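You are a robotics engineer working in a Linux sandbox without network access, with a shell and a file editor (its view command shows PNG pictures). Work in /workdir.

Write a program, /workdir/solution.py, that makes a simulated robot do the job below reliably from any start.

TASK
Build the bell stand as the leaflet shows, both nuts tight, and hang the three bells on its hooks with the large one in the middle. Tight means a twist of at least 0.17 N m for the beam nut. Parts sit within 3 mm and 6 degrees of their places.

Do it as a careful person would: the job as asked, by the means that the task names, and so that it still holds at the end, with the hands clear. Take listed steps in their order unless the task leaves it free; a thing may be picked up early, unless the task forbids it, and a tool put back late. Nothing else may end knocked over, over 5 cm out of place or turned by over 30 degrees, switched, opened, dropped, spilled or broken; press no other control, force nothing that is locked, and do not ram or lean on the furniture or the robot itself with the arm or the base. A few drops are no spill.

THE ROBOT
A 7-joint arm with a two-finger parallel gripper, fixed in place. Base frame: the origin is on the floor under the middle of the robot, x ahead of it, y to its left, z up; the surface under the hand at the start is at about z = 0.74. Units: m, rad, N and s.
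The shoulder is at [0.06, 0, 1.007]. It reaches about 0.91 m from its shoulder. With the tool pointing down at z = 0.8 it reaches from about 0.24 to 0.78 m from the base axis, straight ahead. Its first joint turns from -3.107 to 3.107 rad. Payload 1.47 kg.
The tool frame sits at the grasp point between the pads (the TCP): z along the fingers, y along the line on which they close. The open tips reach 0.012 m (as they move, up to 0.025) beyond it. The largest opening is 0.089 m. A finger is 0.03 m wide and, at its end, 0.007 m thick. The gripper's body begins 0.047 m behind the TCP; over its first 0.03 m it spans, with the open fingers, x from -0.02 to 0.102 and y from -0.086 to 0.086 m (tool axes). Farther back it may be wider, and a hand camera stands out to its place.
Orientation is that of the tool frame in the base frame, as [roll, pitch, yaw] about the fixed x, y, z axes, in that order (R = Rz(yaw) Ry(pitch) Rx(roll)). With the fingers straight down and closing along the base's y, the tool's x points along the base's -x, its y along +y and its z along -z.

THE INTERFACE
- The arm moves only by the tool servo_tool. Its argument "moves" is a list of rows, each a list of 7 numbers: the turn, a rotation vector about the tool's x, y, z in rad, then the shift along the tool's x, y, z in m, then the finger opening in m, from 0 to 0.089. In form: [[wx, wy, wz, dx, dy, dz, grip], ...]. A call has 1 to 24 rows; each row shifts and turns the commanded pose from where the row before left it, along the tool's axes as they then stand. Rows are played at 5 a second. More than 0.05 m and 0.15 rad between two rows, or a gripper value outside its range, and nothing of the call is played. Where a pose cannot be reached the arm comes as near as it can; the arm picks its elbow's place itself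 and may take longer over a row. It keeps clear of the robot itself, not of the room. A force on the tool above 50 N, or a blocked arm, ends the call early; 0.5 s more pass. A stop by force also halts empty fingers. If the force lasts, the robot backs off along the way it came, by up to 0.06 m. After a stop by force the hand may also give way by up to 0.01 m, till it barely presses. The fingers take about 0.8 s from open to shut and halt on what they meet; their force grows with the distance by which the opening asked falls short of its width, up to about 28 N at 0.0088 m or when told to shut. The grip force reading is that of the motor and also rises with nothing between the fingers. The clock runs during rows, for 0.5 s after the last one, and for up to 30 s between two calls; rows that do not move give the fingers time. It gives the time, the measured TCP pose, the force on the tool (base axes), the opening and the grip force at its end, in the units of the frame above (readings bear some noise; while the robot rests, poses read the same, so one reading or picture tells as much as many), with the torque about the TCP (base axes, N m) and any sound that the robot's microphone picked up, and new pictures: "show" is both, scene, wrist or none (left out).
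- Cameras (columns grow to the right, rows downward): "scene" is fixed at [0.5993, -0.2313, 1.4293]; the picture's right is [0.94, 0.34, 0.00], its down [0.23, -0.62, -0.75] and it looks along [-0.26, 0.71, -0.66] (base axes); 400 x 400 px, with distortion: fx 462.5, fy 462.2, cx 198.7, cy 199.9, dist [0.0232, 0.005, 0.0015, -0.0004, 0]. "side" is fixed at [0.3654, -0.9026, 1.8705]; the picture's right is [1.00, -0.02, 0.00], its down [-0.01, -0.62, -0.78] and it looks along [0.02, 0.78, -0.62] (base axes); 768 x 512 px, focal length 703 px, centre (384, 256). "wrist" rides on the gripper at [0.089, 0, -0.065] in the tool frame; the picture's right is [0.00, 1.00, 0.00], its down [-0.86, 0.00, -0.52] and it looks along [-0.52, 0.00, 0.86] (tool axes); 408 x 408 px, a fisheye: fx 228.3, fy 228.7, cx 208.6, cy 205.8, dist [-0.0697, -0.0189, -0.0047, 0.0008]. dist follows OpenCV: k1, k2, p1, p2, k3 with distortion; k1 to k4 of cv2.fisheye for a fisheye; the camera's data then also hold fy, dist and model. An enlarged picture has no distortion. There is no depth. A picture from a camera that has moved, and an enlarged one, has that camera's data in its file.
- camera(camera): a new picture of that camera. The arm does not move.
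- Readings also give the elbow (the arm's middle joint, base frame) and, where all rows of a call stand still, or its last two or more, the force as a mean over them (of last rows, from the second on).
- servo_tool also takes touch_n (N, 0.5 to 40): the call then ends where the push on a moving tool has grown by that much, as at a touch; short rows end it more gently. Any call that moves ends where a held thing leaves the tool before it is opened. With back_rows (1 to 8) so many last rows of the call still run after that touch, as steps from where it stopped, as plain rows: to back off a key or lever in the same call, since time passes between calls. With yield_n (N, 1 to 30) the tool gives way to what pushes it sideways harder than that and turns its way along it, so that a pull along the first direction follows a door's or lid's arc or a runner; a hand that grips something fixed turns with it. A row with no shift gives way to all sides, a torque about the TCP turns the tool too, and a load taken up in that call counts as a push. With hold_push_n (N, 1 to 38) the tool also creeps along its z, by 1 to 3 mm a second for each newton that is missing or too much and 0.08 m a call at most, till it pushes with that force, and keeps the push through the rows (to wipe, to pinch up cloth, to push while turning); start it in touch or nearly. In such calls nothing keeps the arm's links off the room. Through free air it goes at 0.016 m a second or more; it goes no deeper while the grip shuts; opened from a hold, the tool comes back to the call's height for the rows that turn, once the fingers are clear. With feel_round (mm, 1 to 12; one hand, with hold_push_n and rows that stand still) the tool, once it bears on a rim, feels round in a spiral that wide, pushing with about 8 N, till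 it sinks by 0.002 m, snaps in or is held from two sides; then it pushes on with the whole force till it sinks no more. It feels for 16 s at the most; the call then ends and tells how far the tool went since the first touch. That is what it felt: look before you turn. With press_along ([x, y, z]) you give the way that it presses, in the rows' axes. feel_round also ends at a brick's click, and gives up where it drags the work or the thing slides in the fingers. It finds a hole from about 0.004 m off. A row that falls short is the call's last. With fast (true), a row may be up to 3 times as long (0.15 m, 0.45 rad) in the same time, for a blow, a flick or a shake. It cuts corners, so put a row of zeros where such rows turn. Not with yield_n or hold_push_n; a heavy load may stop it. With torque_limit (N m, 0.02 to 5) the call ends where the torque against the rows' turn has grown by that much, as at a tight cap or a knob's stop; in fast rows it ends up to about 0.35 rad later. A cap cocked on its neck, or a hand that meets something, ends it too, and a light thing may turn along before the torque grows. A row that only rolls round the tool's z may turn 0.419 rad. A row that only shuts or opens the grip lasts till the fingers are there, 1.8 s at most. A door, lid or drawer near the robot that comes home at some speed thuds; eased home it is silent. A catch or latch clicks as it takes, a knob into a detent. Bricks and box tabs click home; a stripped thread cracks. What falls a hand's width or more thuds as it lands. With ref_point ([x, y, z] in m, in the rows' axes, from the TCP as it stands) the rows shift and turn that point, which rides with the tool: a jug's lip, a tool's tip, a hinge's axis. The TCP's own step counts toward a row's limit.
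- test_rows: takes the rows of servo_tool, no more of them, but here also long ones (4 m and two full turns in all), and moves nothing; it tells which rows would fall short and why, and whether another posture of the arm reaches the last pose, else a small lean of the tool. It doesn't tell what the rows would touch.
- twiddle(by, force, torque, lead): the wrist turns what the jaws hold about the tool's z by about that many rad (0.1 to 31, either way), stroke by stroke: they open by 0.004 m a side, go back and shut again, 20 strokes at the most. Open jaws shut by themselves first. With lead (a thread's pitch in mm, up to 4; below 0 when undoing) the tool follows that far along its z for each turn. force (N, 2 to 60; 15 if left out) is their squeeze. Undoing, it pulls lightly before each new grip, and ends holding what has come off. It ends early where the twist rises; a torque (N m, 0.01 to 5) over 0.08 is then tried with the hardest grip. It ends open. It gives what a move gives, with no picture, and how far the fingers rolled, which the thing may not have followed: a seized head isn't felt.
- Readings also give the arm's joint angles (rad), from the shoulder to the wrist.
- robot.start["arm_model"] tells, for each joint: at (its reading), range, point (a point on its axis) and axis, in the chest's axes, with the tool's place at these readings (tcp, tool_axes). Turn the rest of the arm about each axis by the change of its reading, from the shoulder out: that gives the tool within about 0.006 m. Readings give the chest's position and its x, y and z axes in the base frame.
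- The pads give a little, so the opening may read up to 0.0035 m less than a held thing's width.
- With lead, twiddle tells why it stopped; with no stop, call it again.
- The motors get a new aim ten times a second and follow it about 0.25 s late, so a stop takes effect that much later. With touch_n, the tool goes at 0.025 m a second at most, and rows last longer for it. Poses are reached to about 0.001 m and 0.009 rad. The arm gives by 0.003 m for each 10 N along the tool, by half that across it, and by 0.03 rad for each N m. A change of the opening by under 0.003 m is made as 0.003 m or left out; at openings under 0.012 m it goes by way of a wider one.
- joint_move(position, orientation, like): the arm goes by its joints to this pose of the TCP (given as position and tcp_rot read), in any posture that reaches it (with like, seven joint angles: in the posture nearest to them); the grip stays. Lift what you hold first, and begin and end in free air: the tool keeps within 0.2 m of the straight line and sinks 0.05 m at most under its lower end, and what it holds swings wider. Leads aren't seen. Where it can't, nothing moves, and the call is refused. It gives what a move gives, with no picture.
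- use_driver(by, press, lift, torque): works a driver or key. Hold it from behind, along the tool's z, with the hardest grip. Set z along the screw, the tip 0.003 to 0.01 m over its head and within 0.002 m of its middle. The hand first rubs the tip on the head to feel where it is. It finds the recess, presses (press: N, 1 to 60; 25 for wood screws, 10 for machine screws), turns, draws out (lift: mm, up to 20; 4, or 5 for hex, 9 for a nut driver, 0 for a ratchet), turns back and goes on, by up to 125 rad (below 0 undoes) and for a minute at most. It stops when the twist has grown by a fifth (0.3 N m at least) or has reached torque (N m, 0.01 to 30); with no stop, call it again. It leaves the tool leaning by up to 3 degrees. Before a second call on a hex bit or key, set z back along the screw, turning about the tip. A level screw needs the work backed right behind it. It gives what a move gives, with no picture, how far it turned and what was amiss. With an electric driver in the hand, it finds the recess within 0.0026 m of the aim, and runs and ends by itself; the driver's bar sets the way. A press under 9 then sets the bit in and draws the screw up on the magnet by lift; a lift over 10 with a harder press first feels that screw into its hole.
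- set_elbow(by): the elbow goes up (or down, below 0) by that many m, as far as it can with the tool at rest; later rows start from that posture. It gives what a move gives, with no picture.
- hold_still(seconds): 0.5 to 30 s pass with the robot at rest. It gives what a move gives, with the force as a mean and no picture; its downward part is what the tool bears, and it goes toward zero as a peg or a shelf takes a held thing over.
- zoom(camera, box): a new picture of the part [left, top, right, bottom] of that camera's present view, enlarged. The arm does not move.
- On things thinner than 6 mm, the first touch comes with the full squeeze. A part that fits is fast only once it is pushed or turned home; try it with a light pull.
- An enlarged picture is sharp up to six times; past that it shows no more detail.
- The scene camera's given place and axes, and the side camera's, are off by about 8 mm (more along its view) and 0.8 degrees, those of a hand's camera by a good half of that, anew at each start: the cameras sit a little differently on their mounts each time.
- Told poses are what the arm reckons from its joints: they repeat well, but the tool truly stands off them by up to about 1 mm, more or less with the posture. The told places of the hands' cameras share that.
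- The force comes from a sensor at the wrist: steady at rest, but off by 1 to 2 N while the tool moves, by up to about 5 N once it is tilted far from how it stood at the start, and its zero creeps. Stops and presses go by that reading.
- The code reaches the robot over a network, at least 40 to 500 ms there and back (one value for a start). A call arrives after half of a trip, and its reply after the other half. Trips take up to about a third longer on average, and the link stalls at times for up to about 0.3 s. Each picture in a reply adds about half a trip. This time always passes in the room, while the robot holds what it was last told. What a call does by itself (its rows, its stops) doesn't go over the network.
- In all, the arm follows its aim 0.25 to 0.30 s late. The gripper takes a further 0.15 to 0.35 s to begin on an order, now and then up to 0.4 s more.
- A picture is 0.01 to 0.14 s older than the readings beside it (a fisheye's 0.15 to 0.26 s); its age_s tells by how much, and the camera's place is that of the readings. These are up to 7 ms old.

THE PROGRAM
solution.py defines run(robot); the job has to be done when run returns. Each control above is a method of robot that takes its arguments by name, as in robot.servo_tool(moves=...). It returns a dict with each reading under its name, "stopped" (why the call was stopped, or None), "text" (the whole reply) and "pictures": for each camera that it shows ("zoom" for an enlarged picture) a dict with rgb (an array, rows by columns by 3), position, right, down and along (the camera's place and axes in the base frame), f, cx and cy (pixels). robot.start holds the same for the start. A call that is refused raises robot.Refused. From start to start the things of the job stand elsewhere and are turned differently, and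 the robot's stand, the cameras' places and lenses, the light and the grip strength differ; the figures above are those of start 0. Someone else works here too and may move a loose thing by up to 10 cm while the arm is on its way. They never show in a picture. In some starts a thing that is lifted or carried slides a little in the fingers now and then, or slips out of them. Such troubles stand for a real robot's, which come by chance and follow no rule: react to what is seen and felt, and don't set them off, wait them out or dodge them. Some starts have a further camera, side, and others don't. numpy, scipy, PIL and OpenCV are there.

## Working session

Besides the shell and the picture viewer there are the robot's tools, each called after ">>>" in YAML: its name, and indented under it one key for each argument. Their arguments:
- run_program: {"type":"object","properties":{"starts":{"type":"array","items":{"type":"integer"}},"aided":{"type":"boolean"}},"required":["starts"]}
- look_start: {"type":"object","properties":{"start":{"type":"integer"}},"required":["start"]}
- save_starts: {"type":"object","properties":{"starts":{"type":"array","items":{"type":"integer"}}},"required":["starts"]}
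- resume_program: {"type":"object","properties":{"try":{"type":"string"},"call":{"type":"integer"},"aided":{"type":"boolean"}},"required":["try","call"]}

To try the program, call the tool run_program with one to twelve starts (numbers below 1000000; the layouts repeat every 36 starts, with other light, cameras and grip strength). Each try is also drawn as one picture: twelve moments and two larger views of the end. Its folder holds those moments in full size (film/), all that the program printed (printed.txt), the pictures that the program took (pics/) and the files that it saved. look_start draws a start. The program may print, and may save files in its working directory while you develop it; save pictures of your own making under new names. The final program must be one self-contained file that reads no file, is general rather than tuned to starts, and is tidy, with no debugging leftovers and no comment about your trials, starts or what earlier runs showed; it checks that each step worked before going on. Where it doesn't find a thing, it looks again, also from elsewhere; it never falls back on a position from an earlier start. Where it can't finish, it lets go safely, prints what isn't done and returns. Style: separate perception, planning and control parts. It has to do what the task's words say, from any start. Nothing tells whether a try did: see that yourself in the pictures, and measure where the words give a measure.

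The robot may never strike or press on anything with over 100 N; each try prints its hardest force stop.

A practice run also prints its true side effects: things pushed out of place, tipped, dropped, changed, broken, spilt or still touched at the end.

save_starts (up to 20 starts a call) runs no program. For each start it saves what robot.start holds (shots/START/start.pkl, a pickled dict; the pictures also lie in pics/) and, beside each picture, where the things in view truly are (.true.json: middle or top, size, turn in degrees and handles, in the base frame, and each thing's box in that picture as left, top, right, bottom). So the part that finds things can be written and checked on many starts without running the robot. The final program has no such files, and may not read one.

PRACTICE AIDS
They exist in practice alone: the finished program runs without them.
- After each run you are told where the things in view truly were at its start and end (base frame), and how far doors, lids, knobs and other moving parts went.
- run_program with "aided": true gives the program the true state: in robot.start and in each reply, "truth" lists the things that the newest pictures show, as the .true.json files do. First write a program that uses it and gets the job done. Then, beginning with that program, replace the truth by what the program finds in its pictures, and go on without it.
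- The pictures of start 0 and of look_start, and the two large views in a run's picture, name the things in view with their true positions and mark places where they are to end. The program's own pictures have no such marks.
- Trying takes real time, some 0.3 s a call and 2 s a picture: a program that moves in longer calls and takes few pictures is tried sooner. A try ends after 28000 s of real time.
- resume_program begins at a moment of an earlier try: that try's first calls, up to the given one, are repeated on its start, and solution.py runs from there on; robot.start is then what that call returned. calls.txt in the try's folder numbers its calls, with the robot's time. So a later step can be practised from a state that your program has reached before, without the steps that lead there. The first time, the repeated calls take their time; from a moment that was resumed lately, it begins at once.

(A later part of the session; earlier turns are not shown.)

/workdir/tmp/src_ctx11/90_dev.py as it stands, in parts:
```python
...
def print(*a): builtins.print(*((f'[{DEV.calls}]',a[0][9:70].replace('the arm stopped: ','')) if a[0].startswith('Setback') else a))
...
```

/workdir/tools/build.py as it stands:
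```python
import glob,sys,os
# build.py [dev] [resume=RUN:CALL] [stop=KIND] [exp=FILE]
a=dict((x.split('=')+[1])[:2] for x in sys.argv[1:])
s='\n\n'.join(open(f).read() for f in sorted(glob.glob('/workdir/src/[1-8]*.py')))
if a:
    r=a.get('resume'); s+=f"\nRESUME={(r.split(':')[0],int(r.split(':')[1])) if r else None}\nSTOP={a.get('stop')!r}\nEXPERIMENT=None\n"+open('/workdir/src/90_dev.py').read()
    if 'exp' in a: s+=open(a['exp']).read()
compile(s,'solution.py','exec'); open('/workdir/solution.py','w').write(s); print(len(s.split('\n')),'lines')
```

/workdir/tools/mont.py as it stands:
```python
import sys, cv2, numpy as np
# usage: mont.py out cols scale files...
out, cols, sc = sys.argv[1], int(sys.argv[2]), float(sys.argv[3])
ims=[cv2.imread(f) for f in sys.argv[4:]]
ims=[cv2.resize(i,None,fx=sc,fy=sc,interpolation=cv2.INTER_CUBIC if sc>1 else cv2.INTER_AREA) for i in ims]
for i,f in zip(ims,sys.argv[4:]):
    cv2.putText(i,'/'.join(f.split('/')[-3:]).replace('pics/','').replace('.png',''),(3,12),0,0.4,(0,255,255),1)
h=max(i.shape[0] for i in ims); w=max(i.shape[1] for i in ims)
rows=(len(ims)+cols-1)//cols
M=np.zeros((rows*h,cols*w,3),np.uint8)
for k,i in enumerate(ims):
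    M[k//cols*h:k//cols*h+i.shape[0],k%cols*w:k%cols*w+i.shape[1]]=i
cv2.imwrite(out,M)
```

>>> run_program:
  starts: [125,126,127,128,129,130,131,132,133]
  aided: true

```text
start 125: the program ran to its end; ended at 1437 s after 664 calls; force stops 0; side effects: none; picture: runs/040_start125/film.png
truly, at the start (base frame, m): bell stand base middle [0.341, 0.534, 0.813], turned -50.0 degrees; hook beam middle [0.118, 0.761, 0.762], turned 156.0 degrees; brass pillar middle [0.06, 0.642, 0.792], turned -34.0 degrees; brass pillar middle [0.306, 0.426, 0.792], turned 67.0 degrees; small bell middle [0.428, 0.283, 0.77], turned -150.0 degrees; large bell middle [0.367, 0.366, 0.775], turned 41.0 degrees; small bell middle [0.179, 0.552, 0.77], turned -163.0 degrees; beam nut middle [0.218, 0.466, 0.752], turned -124.0 degrees; beam nut middle [0.17, 0.433, 0.752], turned -151.0 degrees; bell stand leaflet middle [0.537, 0.578, 0.873], turned -43.0 degrees
truly, at the end (base frame, m): bell stand base middle [0.341, 0.533, 0.813], turned -51.0 degrees; hook beam middle [0.329, 0.523, 0.89], turned -50.0 degrees; brass pillar middle [0.281, 0.606, 0.816], turned -69.0 degrees; brass pillar middle [0.401, 0.46, 0.816], turned 137.0 degrees; small bell middle [0.356, 0.475, 0.847], turned -50.0 degrees; large bell middle [0.321, 0.517, 0.842], turned 130.0 degrees; small bell middle [0.285, 0.559, 0.847], turned 130.0 degrees; beam nut middle [0.401, 0.46, 0.894], turned 127.0 degrees; beam nut middle [0.281, 0.607, 0.894], turned 118.0 degrees; bell stand leaflet middle [0.537, 0.578, 0.873], turned -43.0 degrees
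[200] stopped in row 8: the held thing left the to
[233] ex nut 0.96 [-221, -61, 10] 123
[243] the fingers missed the nut.
[279] ex nut 0.99 [48, 191, 12] 93
[468] stopped in row 7: the held thing left the to
[500] ex large bell 0.85 [-36, 45, 27] 88
The stand is built and the bells hang.

start 126: the program ran to its end; ended at 1272 s after 435 calls; force stops 0; side effects: none; picture: runs/040_start126/film.png
truly, at the start (base frame, m): bell stand base middle [0.37, 0.462, 0.813], turned -46.0 degrees; hook beam middle [0.23, 0.769, 0.762], turned 24.0 degrees; brass pillar middle [0.16, 0.555, 0.792], turned -99.0 degrees; brass pillar middle [0.286, 0.613, 0.792], turned 174.0 degrees; small bell middle [0.388, 0.319, 0.77], turned 116.0 degrees; large bell middle [0.466, 0.185, 0.775], turned -13.0 degrees; small bell middle [0.266, 0.414, 0.77], turned -84.0 degrees; beam nut middle [0.134, 0.516, 0.752], turned 136.0 degrees; beam nut middle [0.236, 0.569, 0.752], turned -172.0 degrees
truly, at the end (base frame, m): bell stand base middle [0.37, 0.462, 0.813], turned -47.0 degrees; hook beam middle [0.357, 0.452, 0.89], turned -46.0 degrees; brass pillar middle [0.435, 0.393, 0.816], turned 80.0 degrees; brass pillar middle [0.304, 0.531, 0.816], turned 8.0 degrees; small bell middle [0.311, 0.484, 0.847], turned 134.0 degrees; large bell middle [0.349, 0.444, 0.842], turned -46.0 degrees; small bell middle [0.387, 0.404, 0.847], turned 134.0 degrees; beam nut middle [0.304, 0.531, 0.894], turned -66.0 degrees; beam nut middle [0.435, 0.393, 0.894], turned -60.0 degrees; bell stand leaflet middle [0.562, 0.516, 0.873], turned -39.0 degrees
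The stand is built and the bells hang.

start 127: the program ran to its end; ended at 1096 s after 418 calls; force stops 0; side effects: none; picture: runs/040_start127/film.png
truly, at the start (base frame, m): bell stand base middle [0.524, 0.165, 0.813], turned 90.0 degrees; hook beam middle [0.604, 0.496, 0.762], turned -179.0 degrees; brass pillar middle [0.435, 0.592, 0.792], turned 75.0 degrees; brass pillar middle [0.358, 0.363, 0.792], turned 92.0 degrees; small bell middle [0.422, 0.266, 0.77], turned 96.0 degrees; large bell middle [0.418, 0.066, 0.775], turned -23.0 degrees; small bell middle [0.396, 0.18, 0.77], turned 166.0 degrees; beam nut middle [0.487, 0.351, 0.752], turned 78.0 degrees; beam nut middle [0.482, 0.414, 0.752], turned -92.0 degrees
truly, at the end (base frame, m): bell stand base middle [0.523, 0.165, 0.813], turned 90.0 degrees; hook beam middle [0.507, 0.164, 0.89], turned -90.0 degrees; brass pillar middle [0.524, 0.26, 0.816], turned 104.0 degrees; brass pillar middle [0.523, 0.07, 0.816], turned -46.0 degrees; small bell middle [0.496, 0.11, 0.847], turned 90.0 degrees; large bell middle [0.496, 0.164, 0.842], turned 90.0 degrees; small bell middle [0.496, 0.22, 0.847], turned 90.0 degrees; beam nut middle [0.524, 0.26, 0.894], turned -79.0 degrees; beam nut middle [0.523, 0.07, 0.894], turned 71.0 degrees; bell stand leaflet middle [0.696, 0.12, 0.873], turned -89.0 degrees
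[76] the pillar has left the hand.
[107] ex pillar 0.92 [-95, 0, 76] 0
The stand is built and the bells hang.

start 128: the program ran to its end; ended at 1141 s after 424 calls; force stops 0; side effects: none; picture: runs/040_start128/film.png
truly, at the start (base frame, m): bell stand base middle [0.441, 0.263, 0.813], turned -63.0 degrees; hook beam middle [0.478, 0.568, 0.762], turned 90.0 degrees; brass pillar middle [0.292, 0.376, 0.792], turned -131.0 degrees; brass pillar middle [0.666, 0.433, 0.792], turned -62.0 degrees; small bell middle [0.278, 0.191, 0.77], turned -76.0 degrees; large bell middle [0.325, -0.068, 0.775], turned 168.0 degrees; small bell middle [0.473, 0.072, 0.77], turned -48.0 degrees; beam nut middle [0.311, 0.26, 0.752], turned 70.0 degrees; beam nut middle [0.34, 0.489, 0.752], turned 67.0 degrees; bell stand leaflet middle [0.646, 0.156, 0.873], turned -89.0 degrees
truly, at the end (base frame, m): bell stand base middle [0.441, 0.263, 0.813], turned -63.0 degrees; hook beam middle [0.427, 0.255, 0.89], turned -63.0 degrees; brass pillar middle [0.484, 0.178, 0.816], turned -164.0 degrees; brass pillar middle [0.397, 0.347, 0.816], turned -65.0 degrees; small bell middle [0.444, 0.202, 0.847], turned -63.0 degrees; large bell middle [0.419, 0.251, 0.842], turned -63.0 degrees; small bell middle [0.393, 0.3, 0.847], turned -62.0 degrees; beam nut middle [0.397, 0.347, 0.894], turned 98.0 degrees; beam nut middle [0.484, 0.178, 0.894], turned -36.0 degrees; bell stand leaflet middle [0.646, 0.156, 0.873], turned -89.0 degrees
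The stand is built and the bells hang.

start 129: the program ran to its end; ended at 1162 s after 421 calls; force stops 0; side effects: none; picture: runs/040_start129/film.png
truly, at the start (base frame, m): bell stand base middle [0.308, 0.491, 0.813], turned -29.0 degrees; hook beam middle [0.23, 0.796, 0.762], turned -85.0 degrees; brass pillar middle [0.059, 0.67, 0.792], turned -40.0 degrees; brass pillar middle [0.247, 0.395, 0.792], turned -109.0 degrees; small bell middle [0.547, 0.219, 0.77], turned 37.0 degrees; large bell middle [0.407, 0.29, 0.775], turned 103.0 degrees; small bell middle [0.454, 0.223, 0.77], turned 58.0 degrees; beam nut middle [0.189, 0.364, 0.752], turned 41.0 degrees; beam nut middle [0.161, 0.436, 0.752], turned 135.0 degrees
truly, at the end (base frame, m): bell stand base middle [0.308, 0.49, 0.813], turned -29.0 degrees; hook beam middle [0.3, 0.476, 0.89], turned -30.0 degrees; brass pillar middle [0.225, 0.537, 0.816], turned -70.0 degrees; brass pillar middle [0.391, 0.443, 0.816], turned -103.0 degrees; small bell middle [0.247, 0.494, 0.847], turned 151.0 degrees; large bell middle [0.294, 0.467, 0.842], turned 150.0 degrees; small bell middle [0.342, 0.44, 0.847], turned 151.0 degrees; beam nut middle [0.225, 0.537, 0.894], turned 128.0 degrees; beam nut middle [0.391, 0.444, 0.894], turned 149.0 degrees; bell stand leaflet middle [0.498, 0.56, 0.873], turned -45.0 degrees
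The stand is built and the bells hang.

start 130: the program ran to its end; ended at 1177 s after 408 calls; force stops 0; side effects: none; picture: runs/040_start130/film.png
truly, at the start (base frame, m): bell stand base middle [0.25, 0.458, 0.813], turned 44.0 degrees; hook beam middle [0.151, 0.751, 0.762], turned -86.0 degrees; brass pillar middle [0.089, 0.499, 0.792], turned 47.0 degrees; brass pillar middle [-0.027, 0.562, 0.792], turned 94.0 degrees; small bell middle [0.391, 0.366, 0.77], turned 50.0 degrees; large bell middle [0.401, 0.227, 0.775], turned 60.0 degrees; small bell middle [0.489, 0.31, 0.77], turned 115.0 degrees; beam nut middle [0.354, 0.276, 0.752], turned 154.0 degrees; beam nut middle [0.094, 0.611, 0.752], turned -9.0 degrees
truly, at the end (base frame, m): bell stand base middle [0.251, 0.457, 0.813], turned 44.0 degrees; hook beam middle [0.24, 0.47, 0.89], turned -136.0 degrees; brass pillar middle [0.182, 0.391, 0.816], turned 76.0 degrees; brass pillar middle [0.319, 0.524, 0.816], turned -116.0 degrees; small bell middle [0.195, 0.438, 0.847], turned 44.0 degrees; large bell middle [0.232, 0.478, 0.842], turned -136.0 degrees; small bell middle [0.271, 0.517, 0.847], turned 44.0 degrees; beam nut middle [0.319, 0.523, 0.894], turned 127.0 degrees; beam nut middle [0.182, 0.391, 0.894], turned 149.0 degrees; bell stand leaflet middle [0.528, 0.514, 0.873], turned -44.0 degrees
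The stand is built and the bells hang.

start 131: the program ran to its end; ended at 1040 s after 400 calls; force stops 0; side effects: none; picture: runs/040_start131/film.png
truly, at the start (base frame, m): bell stand base middle [0.289, 0.267, 0.813], turned -70.0 degrees; hook beam middle [0.234, 0.682, 0.762], turned 116.0 degrees; brass pillar middle [0.23, 0.484, 0.792], turned 0.0 degrees; brass pillar middle [0.129, 0.52, 0.792], turned -153.0 degrees; small bell middle [0.544, 0.095, 0.77], turned 24.0 degrees; large bell middle [0.467, 0.143, 0.775], turned -102.0 degrees; small bell middle [0.301, 0.441, 0.77], turned -71.0 degrees; beam nut middle [-0.012, 0.484, 0.752], turned -96.0 degrees; beam nut middle [0.061, 0.548, 0.752], turned -179.0 degrees; bell stand leaflet middle [0.519, 0.462, 0.873], turned -45.0 degrees
truly, at the end (base frame, m): bell stand base middle [0.289, 0.266, 0.813], turned -70.0 degrees; hook beam middle [0.305, 0.272, 0.89], turned 109.0 degrees; brass pillar middle [0.257, 0.355, 0.816], turned 80.0 degrees; brass pillar middle [0.321, 0.177, 0.816], turned -179.0 degrees; small bell middle [0.334, 0.224, 0.847], turned 110.0 degrees; large bell middle [0.315, 0.275, 0.842], turned -70.0 degrees; small bell middle [0.297, 0.327, 0.847], turned 110.0 degrees; beam nut middle [0.321, 0.177, 0.894], turned 92.0 degrees; beam nut middle [0.257, 0.356, 0.894], turned 105.0 degrees; bell stand leaflet middle [0.519, 0.462, 0.873], turned -45.0 degrees
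The stand is built and the bells hang.

start 132: the program ran to its end; ended at 1117 s after 436 calls; force stops 0; side effects: none; picture: runs/040_start132/film.png
truly, at the start (base frame, m): bell stand base middle [0.426, 0.302, 0.813], turned 92.0 degrees; hook beam middle [0.587, 0.597, 0.762], turned 162.0 degrees; brass pillar middle [0.522, 0.447, 0.792], turned 18.0 degrees; brass pillar middle [0.397, 0.561, 0.792], turned 78.0 degrees; small bell middle [0.43, -0.058, 0.77], turned 145.0 degrees; large bell middle [0.346, -0.168, 0.775], turned 173.0 degrees; small bell middle [0.448, 0.124, 0.77], turned -23.0 degrees; beam nut middle [0.316, 0.283, 0.752], turned -9.0 degrees; beam nut middle [0.308, 0.518, 0.752], turned -61.0 degrees; bell stand leaflet middle [0.637, 0.1, 0.873], turned -90.0 degrees
truly, at the end (base frame, m): bell stand base middle [0.425, 0.302, 0.813], turned 92.0 degrees; hook beam middle [0.41, 0.302, 0.89], turned -88.0 degrees; brass pillar middle [0.428, 0.207, 0.816], turned -145.0 degrees; brass pillar middle [0.422, 0.397, 0.816], turned 50.0 degrees; small bell middle [0.401, 0.247, 0.847], turned 92.0 degrees; large bell middle [0.399, 0.302, 0.842], turned 93.0 degrees; small bell middle [0.399, 0.357, 0.847], turned -88.0 degrees; beam nut middle [0.422, 0.397, 0.894], turned 121.0 degrees; beam nut middle [0.429, 0.207, 0.894], turned 89.0 degrees; bell stand leaflet middle [0.637, 0.1, 0.873], turned -90.0 degrees
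The stand is built and the bells hang.

start 133: the program ran to its end; ended at 1191 s after 491 calls; force stops 0; side effects: none; picture: runs/040_start133/film.png
truly, at the start (base frame, m): bell stand base middle [0.514, 0.325, 0.813], turned 97.0 degrees; hook beam middle [0.689, 0.446, 0.762], turned 121.0 degrees; brass pillar middle [0.462, 0.526, 0.792], turned -157.0 degrees; brass pillar middle [0.423, 0.283, 0.792], turned 86.0 degrees; small bell middle [0.513, 0.084, 0.77], turned 29.0 degrees; large bell middle [0.604, -0.17, 0.775], turned 10.0 degrees; small bell middle [0.501, -0.103, 0.77], turned -149.0 degrees; beam nut middle [0.445, 0.137, 0.752], turned 43.0 degrees; beam nut middle [0.594, 0.147, 0.752], turned 139.0 degrees; bell stand leaflet middle [0.762, 0.097, 0.873], turned -91.0 degrees
truly, at the end (base frame, m): bell stand base middle [0.514, 0.325, 0.813], turned 97.0 degrees; hook beam middle [0.498, 0.323, 0.89], turned -84.0 degrees; brass pillar middle [0.503, 0.419, 0.816], turned 120.0 degrees; brass pillar middle [0.525, 0.231, 0.816], turned 78.0 degrees; small bell middle [0.481, 0.377, 0.847], turned 96.0 degrees; large bell middle [0.487, 0.322, 0.842], turned 95.0 degrees; small bell middle [0.494, 0.268, 0.847], turned -84.0 degrees; beam nut middle [0.503, 0.419, 0.894], turned 146.0 degrees; beam nut middle [0.525, 0.231, 0.894], turned -88.0 degrees; bell stand leaflet middle [0.762, 0.097, 0.873], turned -91.0 degrees
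[294] ex nut 0.98 [-179, 91, 12] 92
The stand is built and the bells hang.
```

```bash
cd /workdir; cat tmp/tight.py | head -30; for r in runs/040_start*; do echo $r; grep -h "twiddle" $r/log.txt | sed -e 's/ \[[-0-9., ]*\] F.*w 0\.[0-9]* [0-9.]*//' | awk '{print}' | grep -v "'by': 31" | cut -c1-200 | tail -7; done | head -80; ls runs/00[1-8]* | head -40; ls tmp/*leaf* 2>/dev/null
```

```text
import glob,re,sys
rows=[]
for d in sorted(glob.glob('runs/02[5-9]_*')+glob.glob('runs/03[0-9]_*')):
    L=open(d+'/log.txt').read().split('\n')
    g=[float(m.group(1)) for l in L if (m:=re.search(r' w 0\.02[45]\d* +([\d.]+) ',re.sub(' +',' ',l))) and float(m.group(1))>15]
    seq=''
    for l in L:
        if 'twiddle' in l and re.search("'torque': 0.(1[89]|2|21),",l):
            r=re.search(r'fingers rolled: ([\d.]+)',l); z=re.search(r'\} \[[-\d.]+, [-\d.]+, ([\d.]+)\]',l)
            seq+=(' OK' if 'rose' in l else ' no')+'(%s %.1f)'%(r.group(1)[:4],float(z.group(1))*1000-900)
    if g and seq: rows.append((sorted(g)[len(g)//2],d[5:],seq))
for r in sorted(rows): print(*r)
runs/040_start125
[350 738s]   twiddle  {'by': 0.3130000000000006, 'torque': 0.35, 'force': 60.0} q  fingers rolled: 0.314 | strokes: 1
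[351 752s]   twiddle  {'by': 0.8, 'torque': 0.21, 'force': 60.0} q  fingers rolled: 0.017 | strokes: 2 | stopped: the twist at the wrist rose to the torque asked for
[444 948s]   twiddle  {'by': 30.0, 'torque': 0.08, 'lead': 1.0} q  fingers rolled: 16.581 | strokes: 6
[445 1010s]   twiddle  {'by': 30.0, 'torque': 0.08, 'lead': 1.0} q  fingers rolled: 15.708 | strokes: 6
[446 1045s]   twiddle  {'by': 23.003030703180357, 'torque': 0.08, 'lead': 1.0} q [0.98, 0.7, 0.36, 1.26, -0.23, 1.22, 0.23] fingers rolled: 4.485 | strokes: 4 | stopped: the twist at the wrist rose to
[448 1097s]   twiddle  {'by': 10.0, 'torque': 0.35, 'force': 60.0} q  fingers rolled: 10.001 | strokes: 5
[449 1112s]   twiddle  {'by': 0.8, 'torque': 0.21, 'force': 60.0} q  fingers rolled: 0.262 | strokes: 2 | stopped: the twist at the wrist rose to the torque asked for
runs/040_start126
[301 899s]   twiddle  {'by': 0.8, 'torque': 0.21, 'force': 60.0} q  fingers rolled: 0.803 | strokes: 2
[303 956s]   twiddle  {'by': 10.0, 'torque': 0.35, 'force': 60.0} q [0.73, 0.47, 0.49, 1.65, -0.25, 1.07, -0.11] fingers rolled: 10.001 | strokes: 5
[304 964s]   twiddle  {'by': 0.8, 'torque': 0.2, 'force': 60.0} q [0.84, 0.45, 0.36, 1.65, -0.18, 1.06, 0.65] fingers rolled: 0.803 | strokes: 1
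[306 1012s]   twiddle  {'by': 10.0, 'torque': 0.35, 'force': 60.0} q  fingers rolled: 10.001 | strokes: 5
[307 1030s]   twiddle  {'by': 0.8, 'torque': 0.19, 'force': 60.0} q  fingers rolled: 0.803 | strokes: 2
[309 1079s]   twiddle  {'by': 10.0, 'torque': 0.35, 'force': 60.0} q  fingers rolled: 10.001 | strokes: 4
[310 1101s]   twiddle  {'by': 0.8, 'torque': 0.18, 'force': 60.0} q  fingers rolled: 0.017 | strokes: 2 | stopped: the twist at the wrist rose to the torque asked for
runs/040_start127
[242 602s]   twiddle  {'by': 10.0, 'torque': 0.35, 'force': 60.0} q  fingers rolled: 10.001 | strokes: 5
[243 616s]   twiddle  {'by': 0.8, 'torque': 0.21, 'force': 60.0} q  fingers rolled: 0.017 | strokes: 2 | stopped: the twist at the wrist rose to the torque asked for
[314 796s]   twiddle  {'by': 30.0, 'torque': 0.08, 'lead': 1.0} q  fingers rolled: 19.373 | strokes: 7
[315 858s]   twiddle  {'by': 30.0, 'torque': 0.08, 'lead': 1.0} q  fingers rolled: 15.533 | strokes: 6
[316 881s]   twiddle  {'by': 15.0763670816114, 'torque': 0.08, 'lead': 1.0} q  fingers rolled: 1.1 | strokes: 3 | stopped: the twist at the wrist rose to the torque asked for
[318 932s]   twiddle  {'by': 10.0, 'torque': 0.35, 'force': 60.0} q  fingers rolled: 10.001 | strokes: 5
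[319 946s]   twiddle  {'by': 0.8, 'torque': 0.21, 'force': 60.0} q  fingers rolled: 0.017 | strokes: 2 | stopped: the twist at the wrist rose to the torque asked for
runs/040_start128
[314 756s]   twiddle  {'by': 30.0, 'torque': 0.08, 'lead': 1.0} q  fingers rolled: 16.232 | strokes: 6
[315 818s]   twiddle  {'by': 30.0, 'torque': 0.08, 'lead': 1.0} q  fingers rolled: 15.708 | strokes: 6
[316 852s]   twiddle  {'by': 17.444405346588233, 'torque': 0.08, 'lead': 1.0} q [0.44, 0.12, 0.36, 2.09, -0.04, 0.94, 0.42] fingers rolled: 4.957 | strokes: 4 | stopped: the twist at the wrist rose to
[318 904s]   twiddle  {'by': 10.0, 'torque': 0.35, 'force': 60.0} q [0.47, 0.11, 0.34, 2.1, -0.03, 0.93, 0.98] fingers rolled: 10.001 | strokes: 5
[319 921s]   twiddle  {'by': 0.8, 'torque': 0.21, 'force': 60.0} q  fingers rolled: 0.803 | strokes: 2
[321 970s]   twiddle  {'by': 10.0, 'torque': 0.35, 'force': 60.0} q  fingers rolled: 10.001 | strokes: 4
[322 992s]   twiddle  {'by': 0.8, 'torque': 0.2, 'force': 60.0} q [0.5, 0.1, 0.3, 2.1, -0.02, 0.93, 1.75] fingers rolled: 0.017 | strokes: 2 | stopped: the twist at the wrist rose to the torque asked 
runs/040_start129
[312 833s]   twiddle  {'by': 21.08403070318036, 'torque': 0.08, 'lead': 1.0} q [0.92, 0.39, 0.41, 1.73, -0.17, 1.06, 0.84] fingers rolled: 1.92 | strokes: 3 | stopped: the twist at the wrist rose to t
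[314 884s]   twiddle  {'by': 10.0, 'torque': 0.35, 'force': 60.0} q [0.99, 0.39, 0.33, 1.73, -0.14, 1.06, 1.39] fingers rolled: 10.001 | strokes: 5
[315 892s]   twiddle  {'by': 0.8, 'torque': 0.21, 'force': 60.0} q  fingers rolled: 0.803 | strokes: 1
[317 952s]   twiddle  {'by': 10.0, 'torque': 0.35, 'force': 60.0} q [0.76, 0.44, 0.6, 1.72, -0.28, 1.09, -0.29] fingers rolled: 10.001 | strokes: 5
[318 959s]   twiddle  {'by': 0.8, 'torque': 0.2, 'force': 60.0} q [0.87, 0.41, 0.48, 1.72, -0.21, 1.08, 0.46] fingers rolled: 0.803 | strokes: 1
[320 1012s]   twiddle  {'by': 10.0, 'torque': 0.35, 'force': 60.0} q [0.95, 0.4, 0.38, 1.72, -0.17, 1.07, 1.0] fingers rolled: 10.001 | strokes: 5
[321 1027s]   twiddle  {'by': 0.8, 'torque': 0.19, 'force': 60.0} q [0.99, 0.39, 0.33, 1.74, -0.13, 1.05, 1.35] fingers rolled: 0.279 | strokes: 2 | stopped: the twist at the wrist rose to the torque 
runs/040_start130
[297 816s]   twiddle  {'by': 23.003030703180357, 'torque': 0.08, 'lead': 1.0} q [0.76, 0.47, 0.43, 1.63, -0.2, 1.09, 0.18] fingers rolled: 4.52 | strokes: 4 | stopped: the twist at the wrist rose to t
[299 866s]   twiddle  {'by': 10.0, 'torque': 0.35, 'force': 60.0} q [0.83, 0.46, 0.34, 1.64, -0.15, 1.07, 0.72] fingers rolled: 10.001 | strokes: 5
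[300 883s]   twiddle  {'by': 0.8, 'torque': 0.21, 'force': 60.0} q  fingers rolled: 0.803 | strokes: 2
[302 934s]   twiddle  {'by': 10.0, 'torque': 0.35, 'force': 60.0} q  fingers rolled: 10.001 | strokes: 4
[303 952s]   twiddle  {'by': 0.8, 'torque': 0.2, 'force': 60.0} q  fingers rolled: 0.803 | strokes: 2
[305 1015s]   twiddle  {'by': 10.0, 'torque': 0.35, 'force': 60.0} q [0.78, 0.47, 0.4, 1.63, -0.18, 1.09, 0.34] fingers rolled: 10.001 | strokes: 5
[306 1028s]   twiddle  {'by': 0.8, 'torque': 0.19, 'force': 60.0} q [0.79, 0.47, 0.39, 1.63, -0.18, 1.09, 0.39] fingers rolled: 0.017 | strokes: 2 | stopped: the twist at the wrist rose to the torque 
runs/040_start131
[224 551s]   twiddle  {'by': 10.0, 'torque': 0.35, 'force': 60.0} q [0.46, -0.17, 0.59, 2.38, 0.12, 0.89, 1.08] fingers rolled: 10.001 | strokes: 6
[225 565s]   twiddle  {'by': 0.8, 'torque': 0.21, 'force': 60.0} q [0.44, -0.17, 0.61, 2.38, 0.12, 0.9, 1.3] fingers rolled: 0.192 | strokes: 2 | stopped: the twist at the wrist rose to the torque ask
[295 738s]   twiddle  {'by': 30.0, 'torque': 0.08, 'lead': 1.0} q [-0.08, -0.59, 0.65, 2.65, 0.41, 1.01, 2.44] fingers rolled: 19.722 | strokes: 7
[296 803s]   twiddle  {'by': 30.0, 'torque': 0.08, 'lead': 1.0} q [-0.12, -0.61, 0.69, 2.66, 0.45, 1.0, 2.77] fingers rolled: 16.057 | strokes: 6
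[297 824s]   twiddle  {'by': 16.98267915118335, 'torque': 0.08, 'lead': 1.0} q  fingers rolled: 0.367 | strokes: 2 | stopped: the twist at the wrist rose to the torque asked for
[299 886s]   twiddle  {'by': 10.0, 'torque': 0.35, 'force': 60.0} q  fingers rolled: 10.001 | strokes: 6
[300 900s]   twiddle  {'by': 0.8, 'torque': 0.21, 'force': 60.0} q  fingers rolled: 0.035 | strokes: 2 | stopped: the twist at the wrist rose to the torque asked for
runs/040_start132
[229 592s]   twiddle  {'by': 10.0, 'torque': 0.35, 'force': 60.0} q  fingers rolled: 10.001 | strokes: 5
[230 608s]   twiddle  {'by': 0.8, 'torque': 0.2, 'force': 60.0} q  fingers rolled: 0.349 | strokes: 2 | stopped: the twist at the wrist rose to the torque asked for
[324 800s]   twiddle  {'by': 30.0, 'torque': 0.08, 'lead': 1.0} q  fingers rolled: 16.581 | strokes: 6
[325 861s]   twiddle  {'by': 30.0, 'torque': 0.08, 'lead': 1.0} q  fingers rolled: 15.708 | strokes: 6
[326 896s]   twiddle  {'by': 23.003030703180357, 'torque': 0.08, 'lead': 1.0} q [0.52, 0.3, 0.34, 1.85, -0.11, 1.02, 0.33] fingers rolled: 4.52 | strokes: 4 | stopped: the twist at the wrist rose to t
[328 946s]   twiddle  {'by': 10.0, 'torque': 0.35, 'force': 60.0} q  fingers rolled: 10.001 | strokes: 5
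[329 960s]   twiddle  {'by': 0.8, 'torque': 0.21, 'force': 60.0} q  fingers rolled: 0.017 | strokes: 2 | stopped: the twist at the wrist rose to the torque asked for
runs/040_start133
[253 600s]   twiddle  {'by': 10.0, 'torque': 0.35, 'force': 60.0} q [0.17, 0.24, 0.31, 1.92, -0.08, 1.0, -0.88] fingers rolled: 9.948 | strokes: 7
[254 615s]   twiddle  {'by': 0.8, 'torque': 0.21, 'force': 60.0} q  fingers rolled: 0.419 | strokes: 2 | stopped: the twist at the wrist rose to the torque asked for
[381 884s]   twiddle  {'by': 30.0, 'torque': 0.08, 'lead': 1.0} q  fingers rolled: 16.755 | strokes: 6
[382 946s]   twiddle  {'by': 30.0, 'torque': 0.08, 'lead': 1.0} q  fingers rolled: 15.708 | strokes: 6
[383 980s]   twiddle  {'by': 21.920185233100057, 'torque': 0.08, 'lead': 1.0} q [0.44, 0.54, 0.4, 1.52, -0.22, 1.1, -0.54] fingers rolled: 3.613 | strokes: 4 | stopped: the twist at the wrist rose to 
[385 1033s]   twiddle  {'by': 10.0, 'torque': 0.35, 'force': 60.0} q  fingers rolled: 10.001 | strokes: 6
[386 1048s]   twiddle  {'by': 0.8, 'torque': 0.21, 'force': 60.0} q  fingers rolled: 0.349 | strokes: 2 | stopped: the twist at the wrist rose to the torque asked for
runs/001_start0:
calls.txt
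film
film.png
pics
printed.txt
solution.py

runs/004_start0:
calls.txt
film
film.png
log.pkl
pics
printed.txt
solution.py

runs/005_start0:
calls.txt
film
film.png
log.pkl
pics
printed.txt
solution.py

runs/006_start8:
calls.txt
film
film.png
log.pkl
pics
printed.txt
solution.py

runs/007_start1:
calls.txt
film
film.png
log.pkl
```

View /workdir/runs/040_start131/film.png

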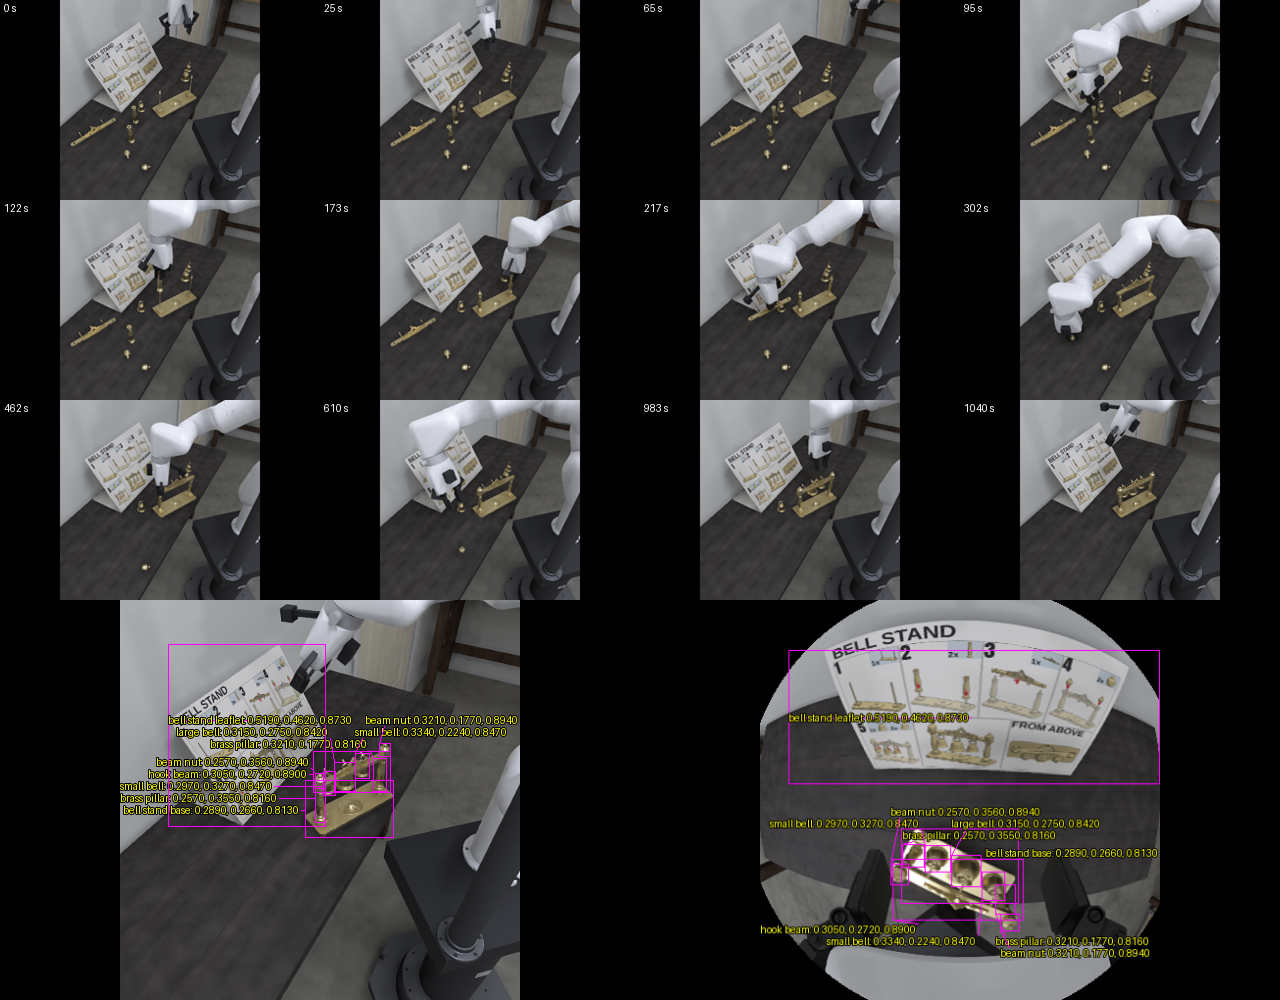

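```bash
cd /workdir; ls runs/001_start0/pics runs/004_start0/pics | head -50; cat runs/001_start0/calls.txt | cut -c1-160 | head -30
```

```text
runs/001_start0/pics:
000_scene.json
000_scene.png
000_side.json
000_side.png
000_wrist.json
000_wrist.png
001_zoom.json
001_zoom.png
002_zoom.json
002_zoom.png
003_zoom.json
003_zoom.png
004_zoom.json
004_zoom.png
005_zoom.json
005_zoom.png
006_zoom.json
006_zoom.png
007_zoom.json
007_zoom.png
008_zoom.json
008_zoom.png
009_zoom.json
009_zoom.png

runs/004_start0/pics:
000_scene.json
000_scene.png
000_side.json
000_side.png
000_wrist.json
000_wrist.png
002_wrist.json
002_wrist.png
003_zoom.json
003_zoom.png
004_zoom.json
004_zoom.png
005_zoom.json
005_zoom.png
007_zoom.json
007_zoom.png
008_zoom.json
008_zoom.png
009_zoom.json
009_zoom.png
010_zoom.json
010_zoom.png
011_zoom.json
1 0.2 s zoom
2 0.7 s zoom
3 1.2 s zoom
4 1.7 s zoom
5 2.2 s zoom
6 2.7 s zoom
7 3.3 s zoom
8 3.8 s zoom
9 4.3 s zoom
```

```bash
cd /workdir && python3 tools/mont.py tmp/leaf_m.png 5 0.7 runs/004_start0/pics/*_zoom.png && python3 -c "
from PIL import Image; print(Image.open('tmp/leaf_m.png').size)"; ls runs/004_start0/pics/*_zoom.png
```

```text
(2690, 716)
runs/004_start0/pics/003_zoom.png
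runs/004_start0/pics/004_zoom.png
runs/004_start0/pics/005_zoom.png
runs/004_start0/pics/007_zoom.png
runs/004_start0/pics/008_zoom.png
runs/004_start0/pics/009_zoom.png
runs/004_start0/pics/010_zoom.png
runs/004_start0/pics/011_zoom.png
runs/004_start0/pics/016_zoom.png
```

View /workdir/tmp/leaf_m.png

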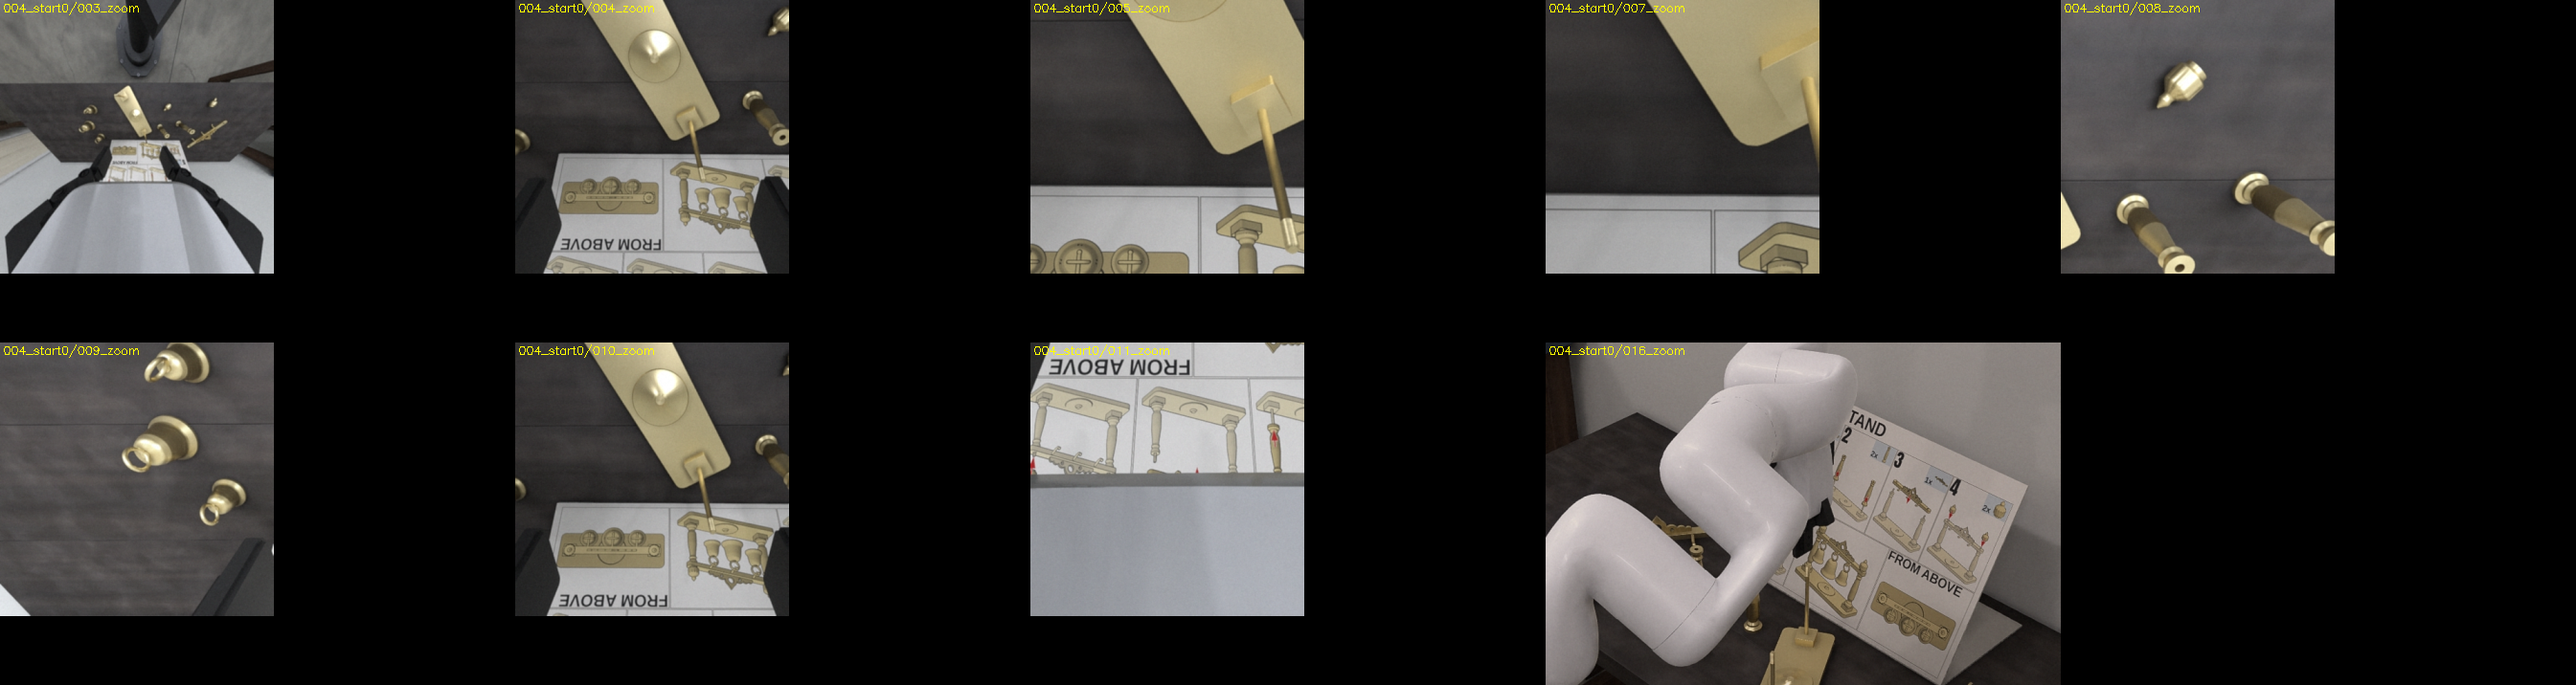

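```bash
cd /workdir && rm -rf tmp/src_ctx12 && cp -r src tmp/src_ctx12 && python3 tools/build.py && awk 'length>110' solution.py | wc -l; python3 -m pyflakes solution.py 2>&1 | head; grep -n -i -E "truth|open\(|pickle|imwrite|debug|\bstart [0-9]|trial|earlier|runs/|TODO|dlog|DEV" solution.py | head -20; grep -n "print(" solution.py; python3 - <<'E'
import ast,re,collections
s=open('/workdir/solution.py').read(); t=ast.parse(s)
names=collections.Counter(re.findall(r'[A-Za-z_]\w*',s))
for n in ast.walk(t):
    if isinstance(n,(ast.FunctionDef,ast.ClassDef)) and names[n.name]<2: print('unused',n.name)
for n in t.body:
    if isinstance(n,ast.Assign):
        for x in ast.walk(n.targets[0]):
            if isinstance(x,ast.Name) and names[x.id]<2: print('unused const',x.id)
E
```

```text
2683 lines
0
python3.13: No module named pyflakes
2667:                print(f"Setback: {trouble}.")
2678:        print("Not done: " + ", ".join(left) + "." if left else "The stand is built and the bells hang.")
```

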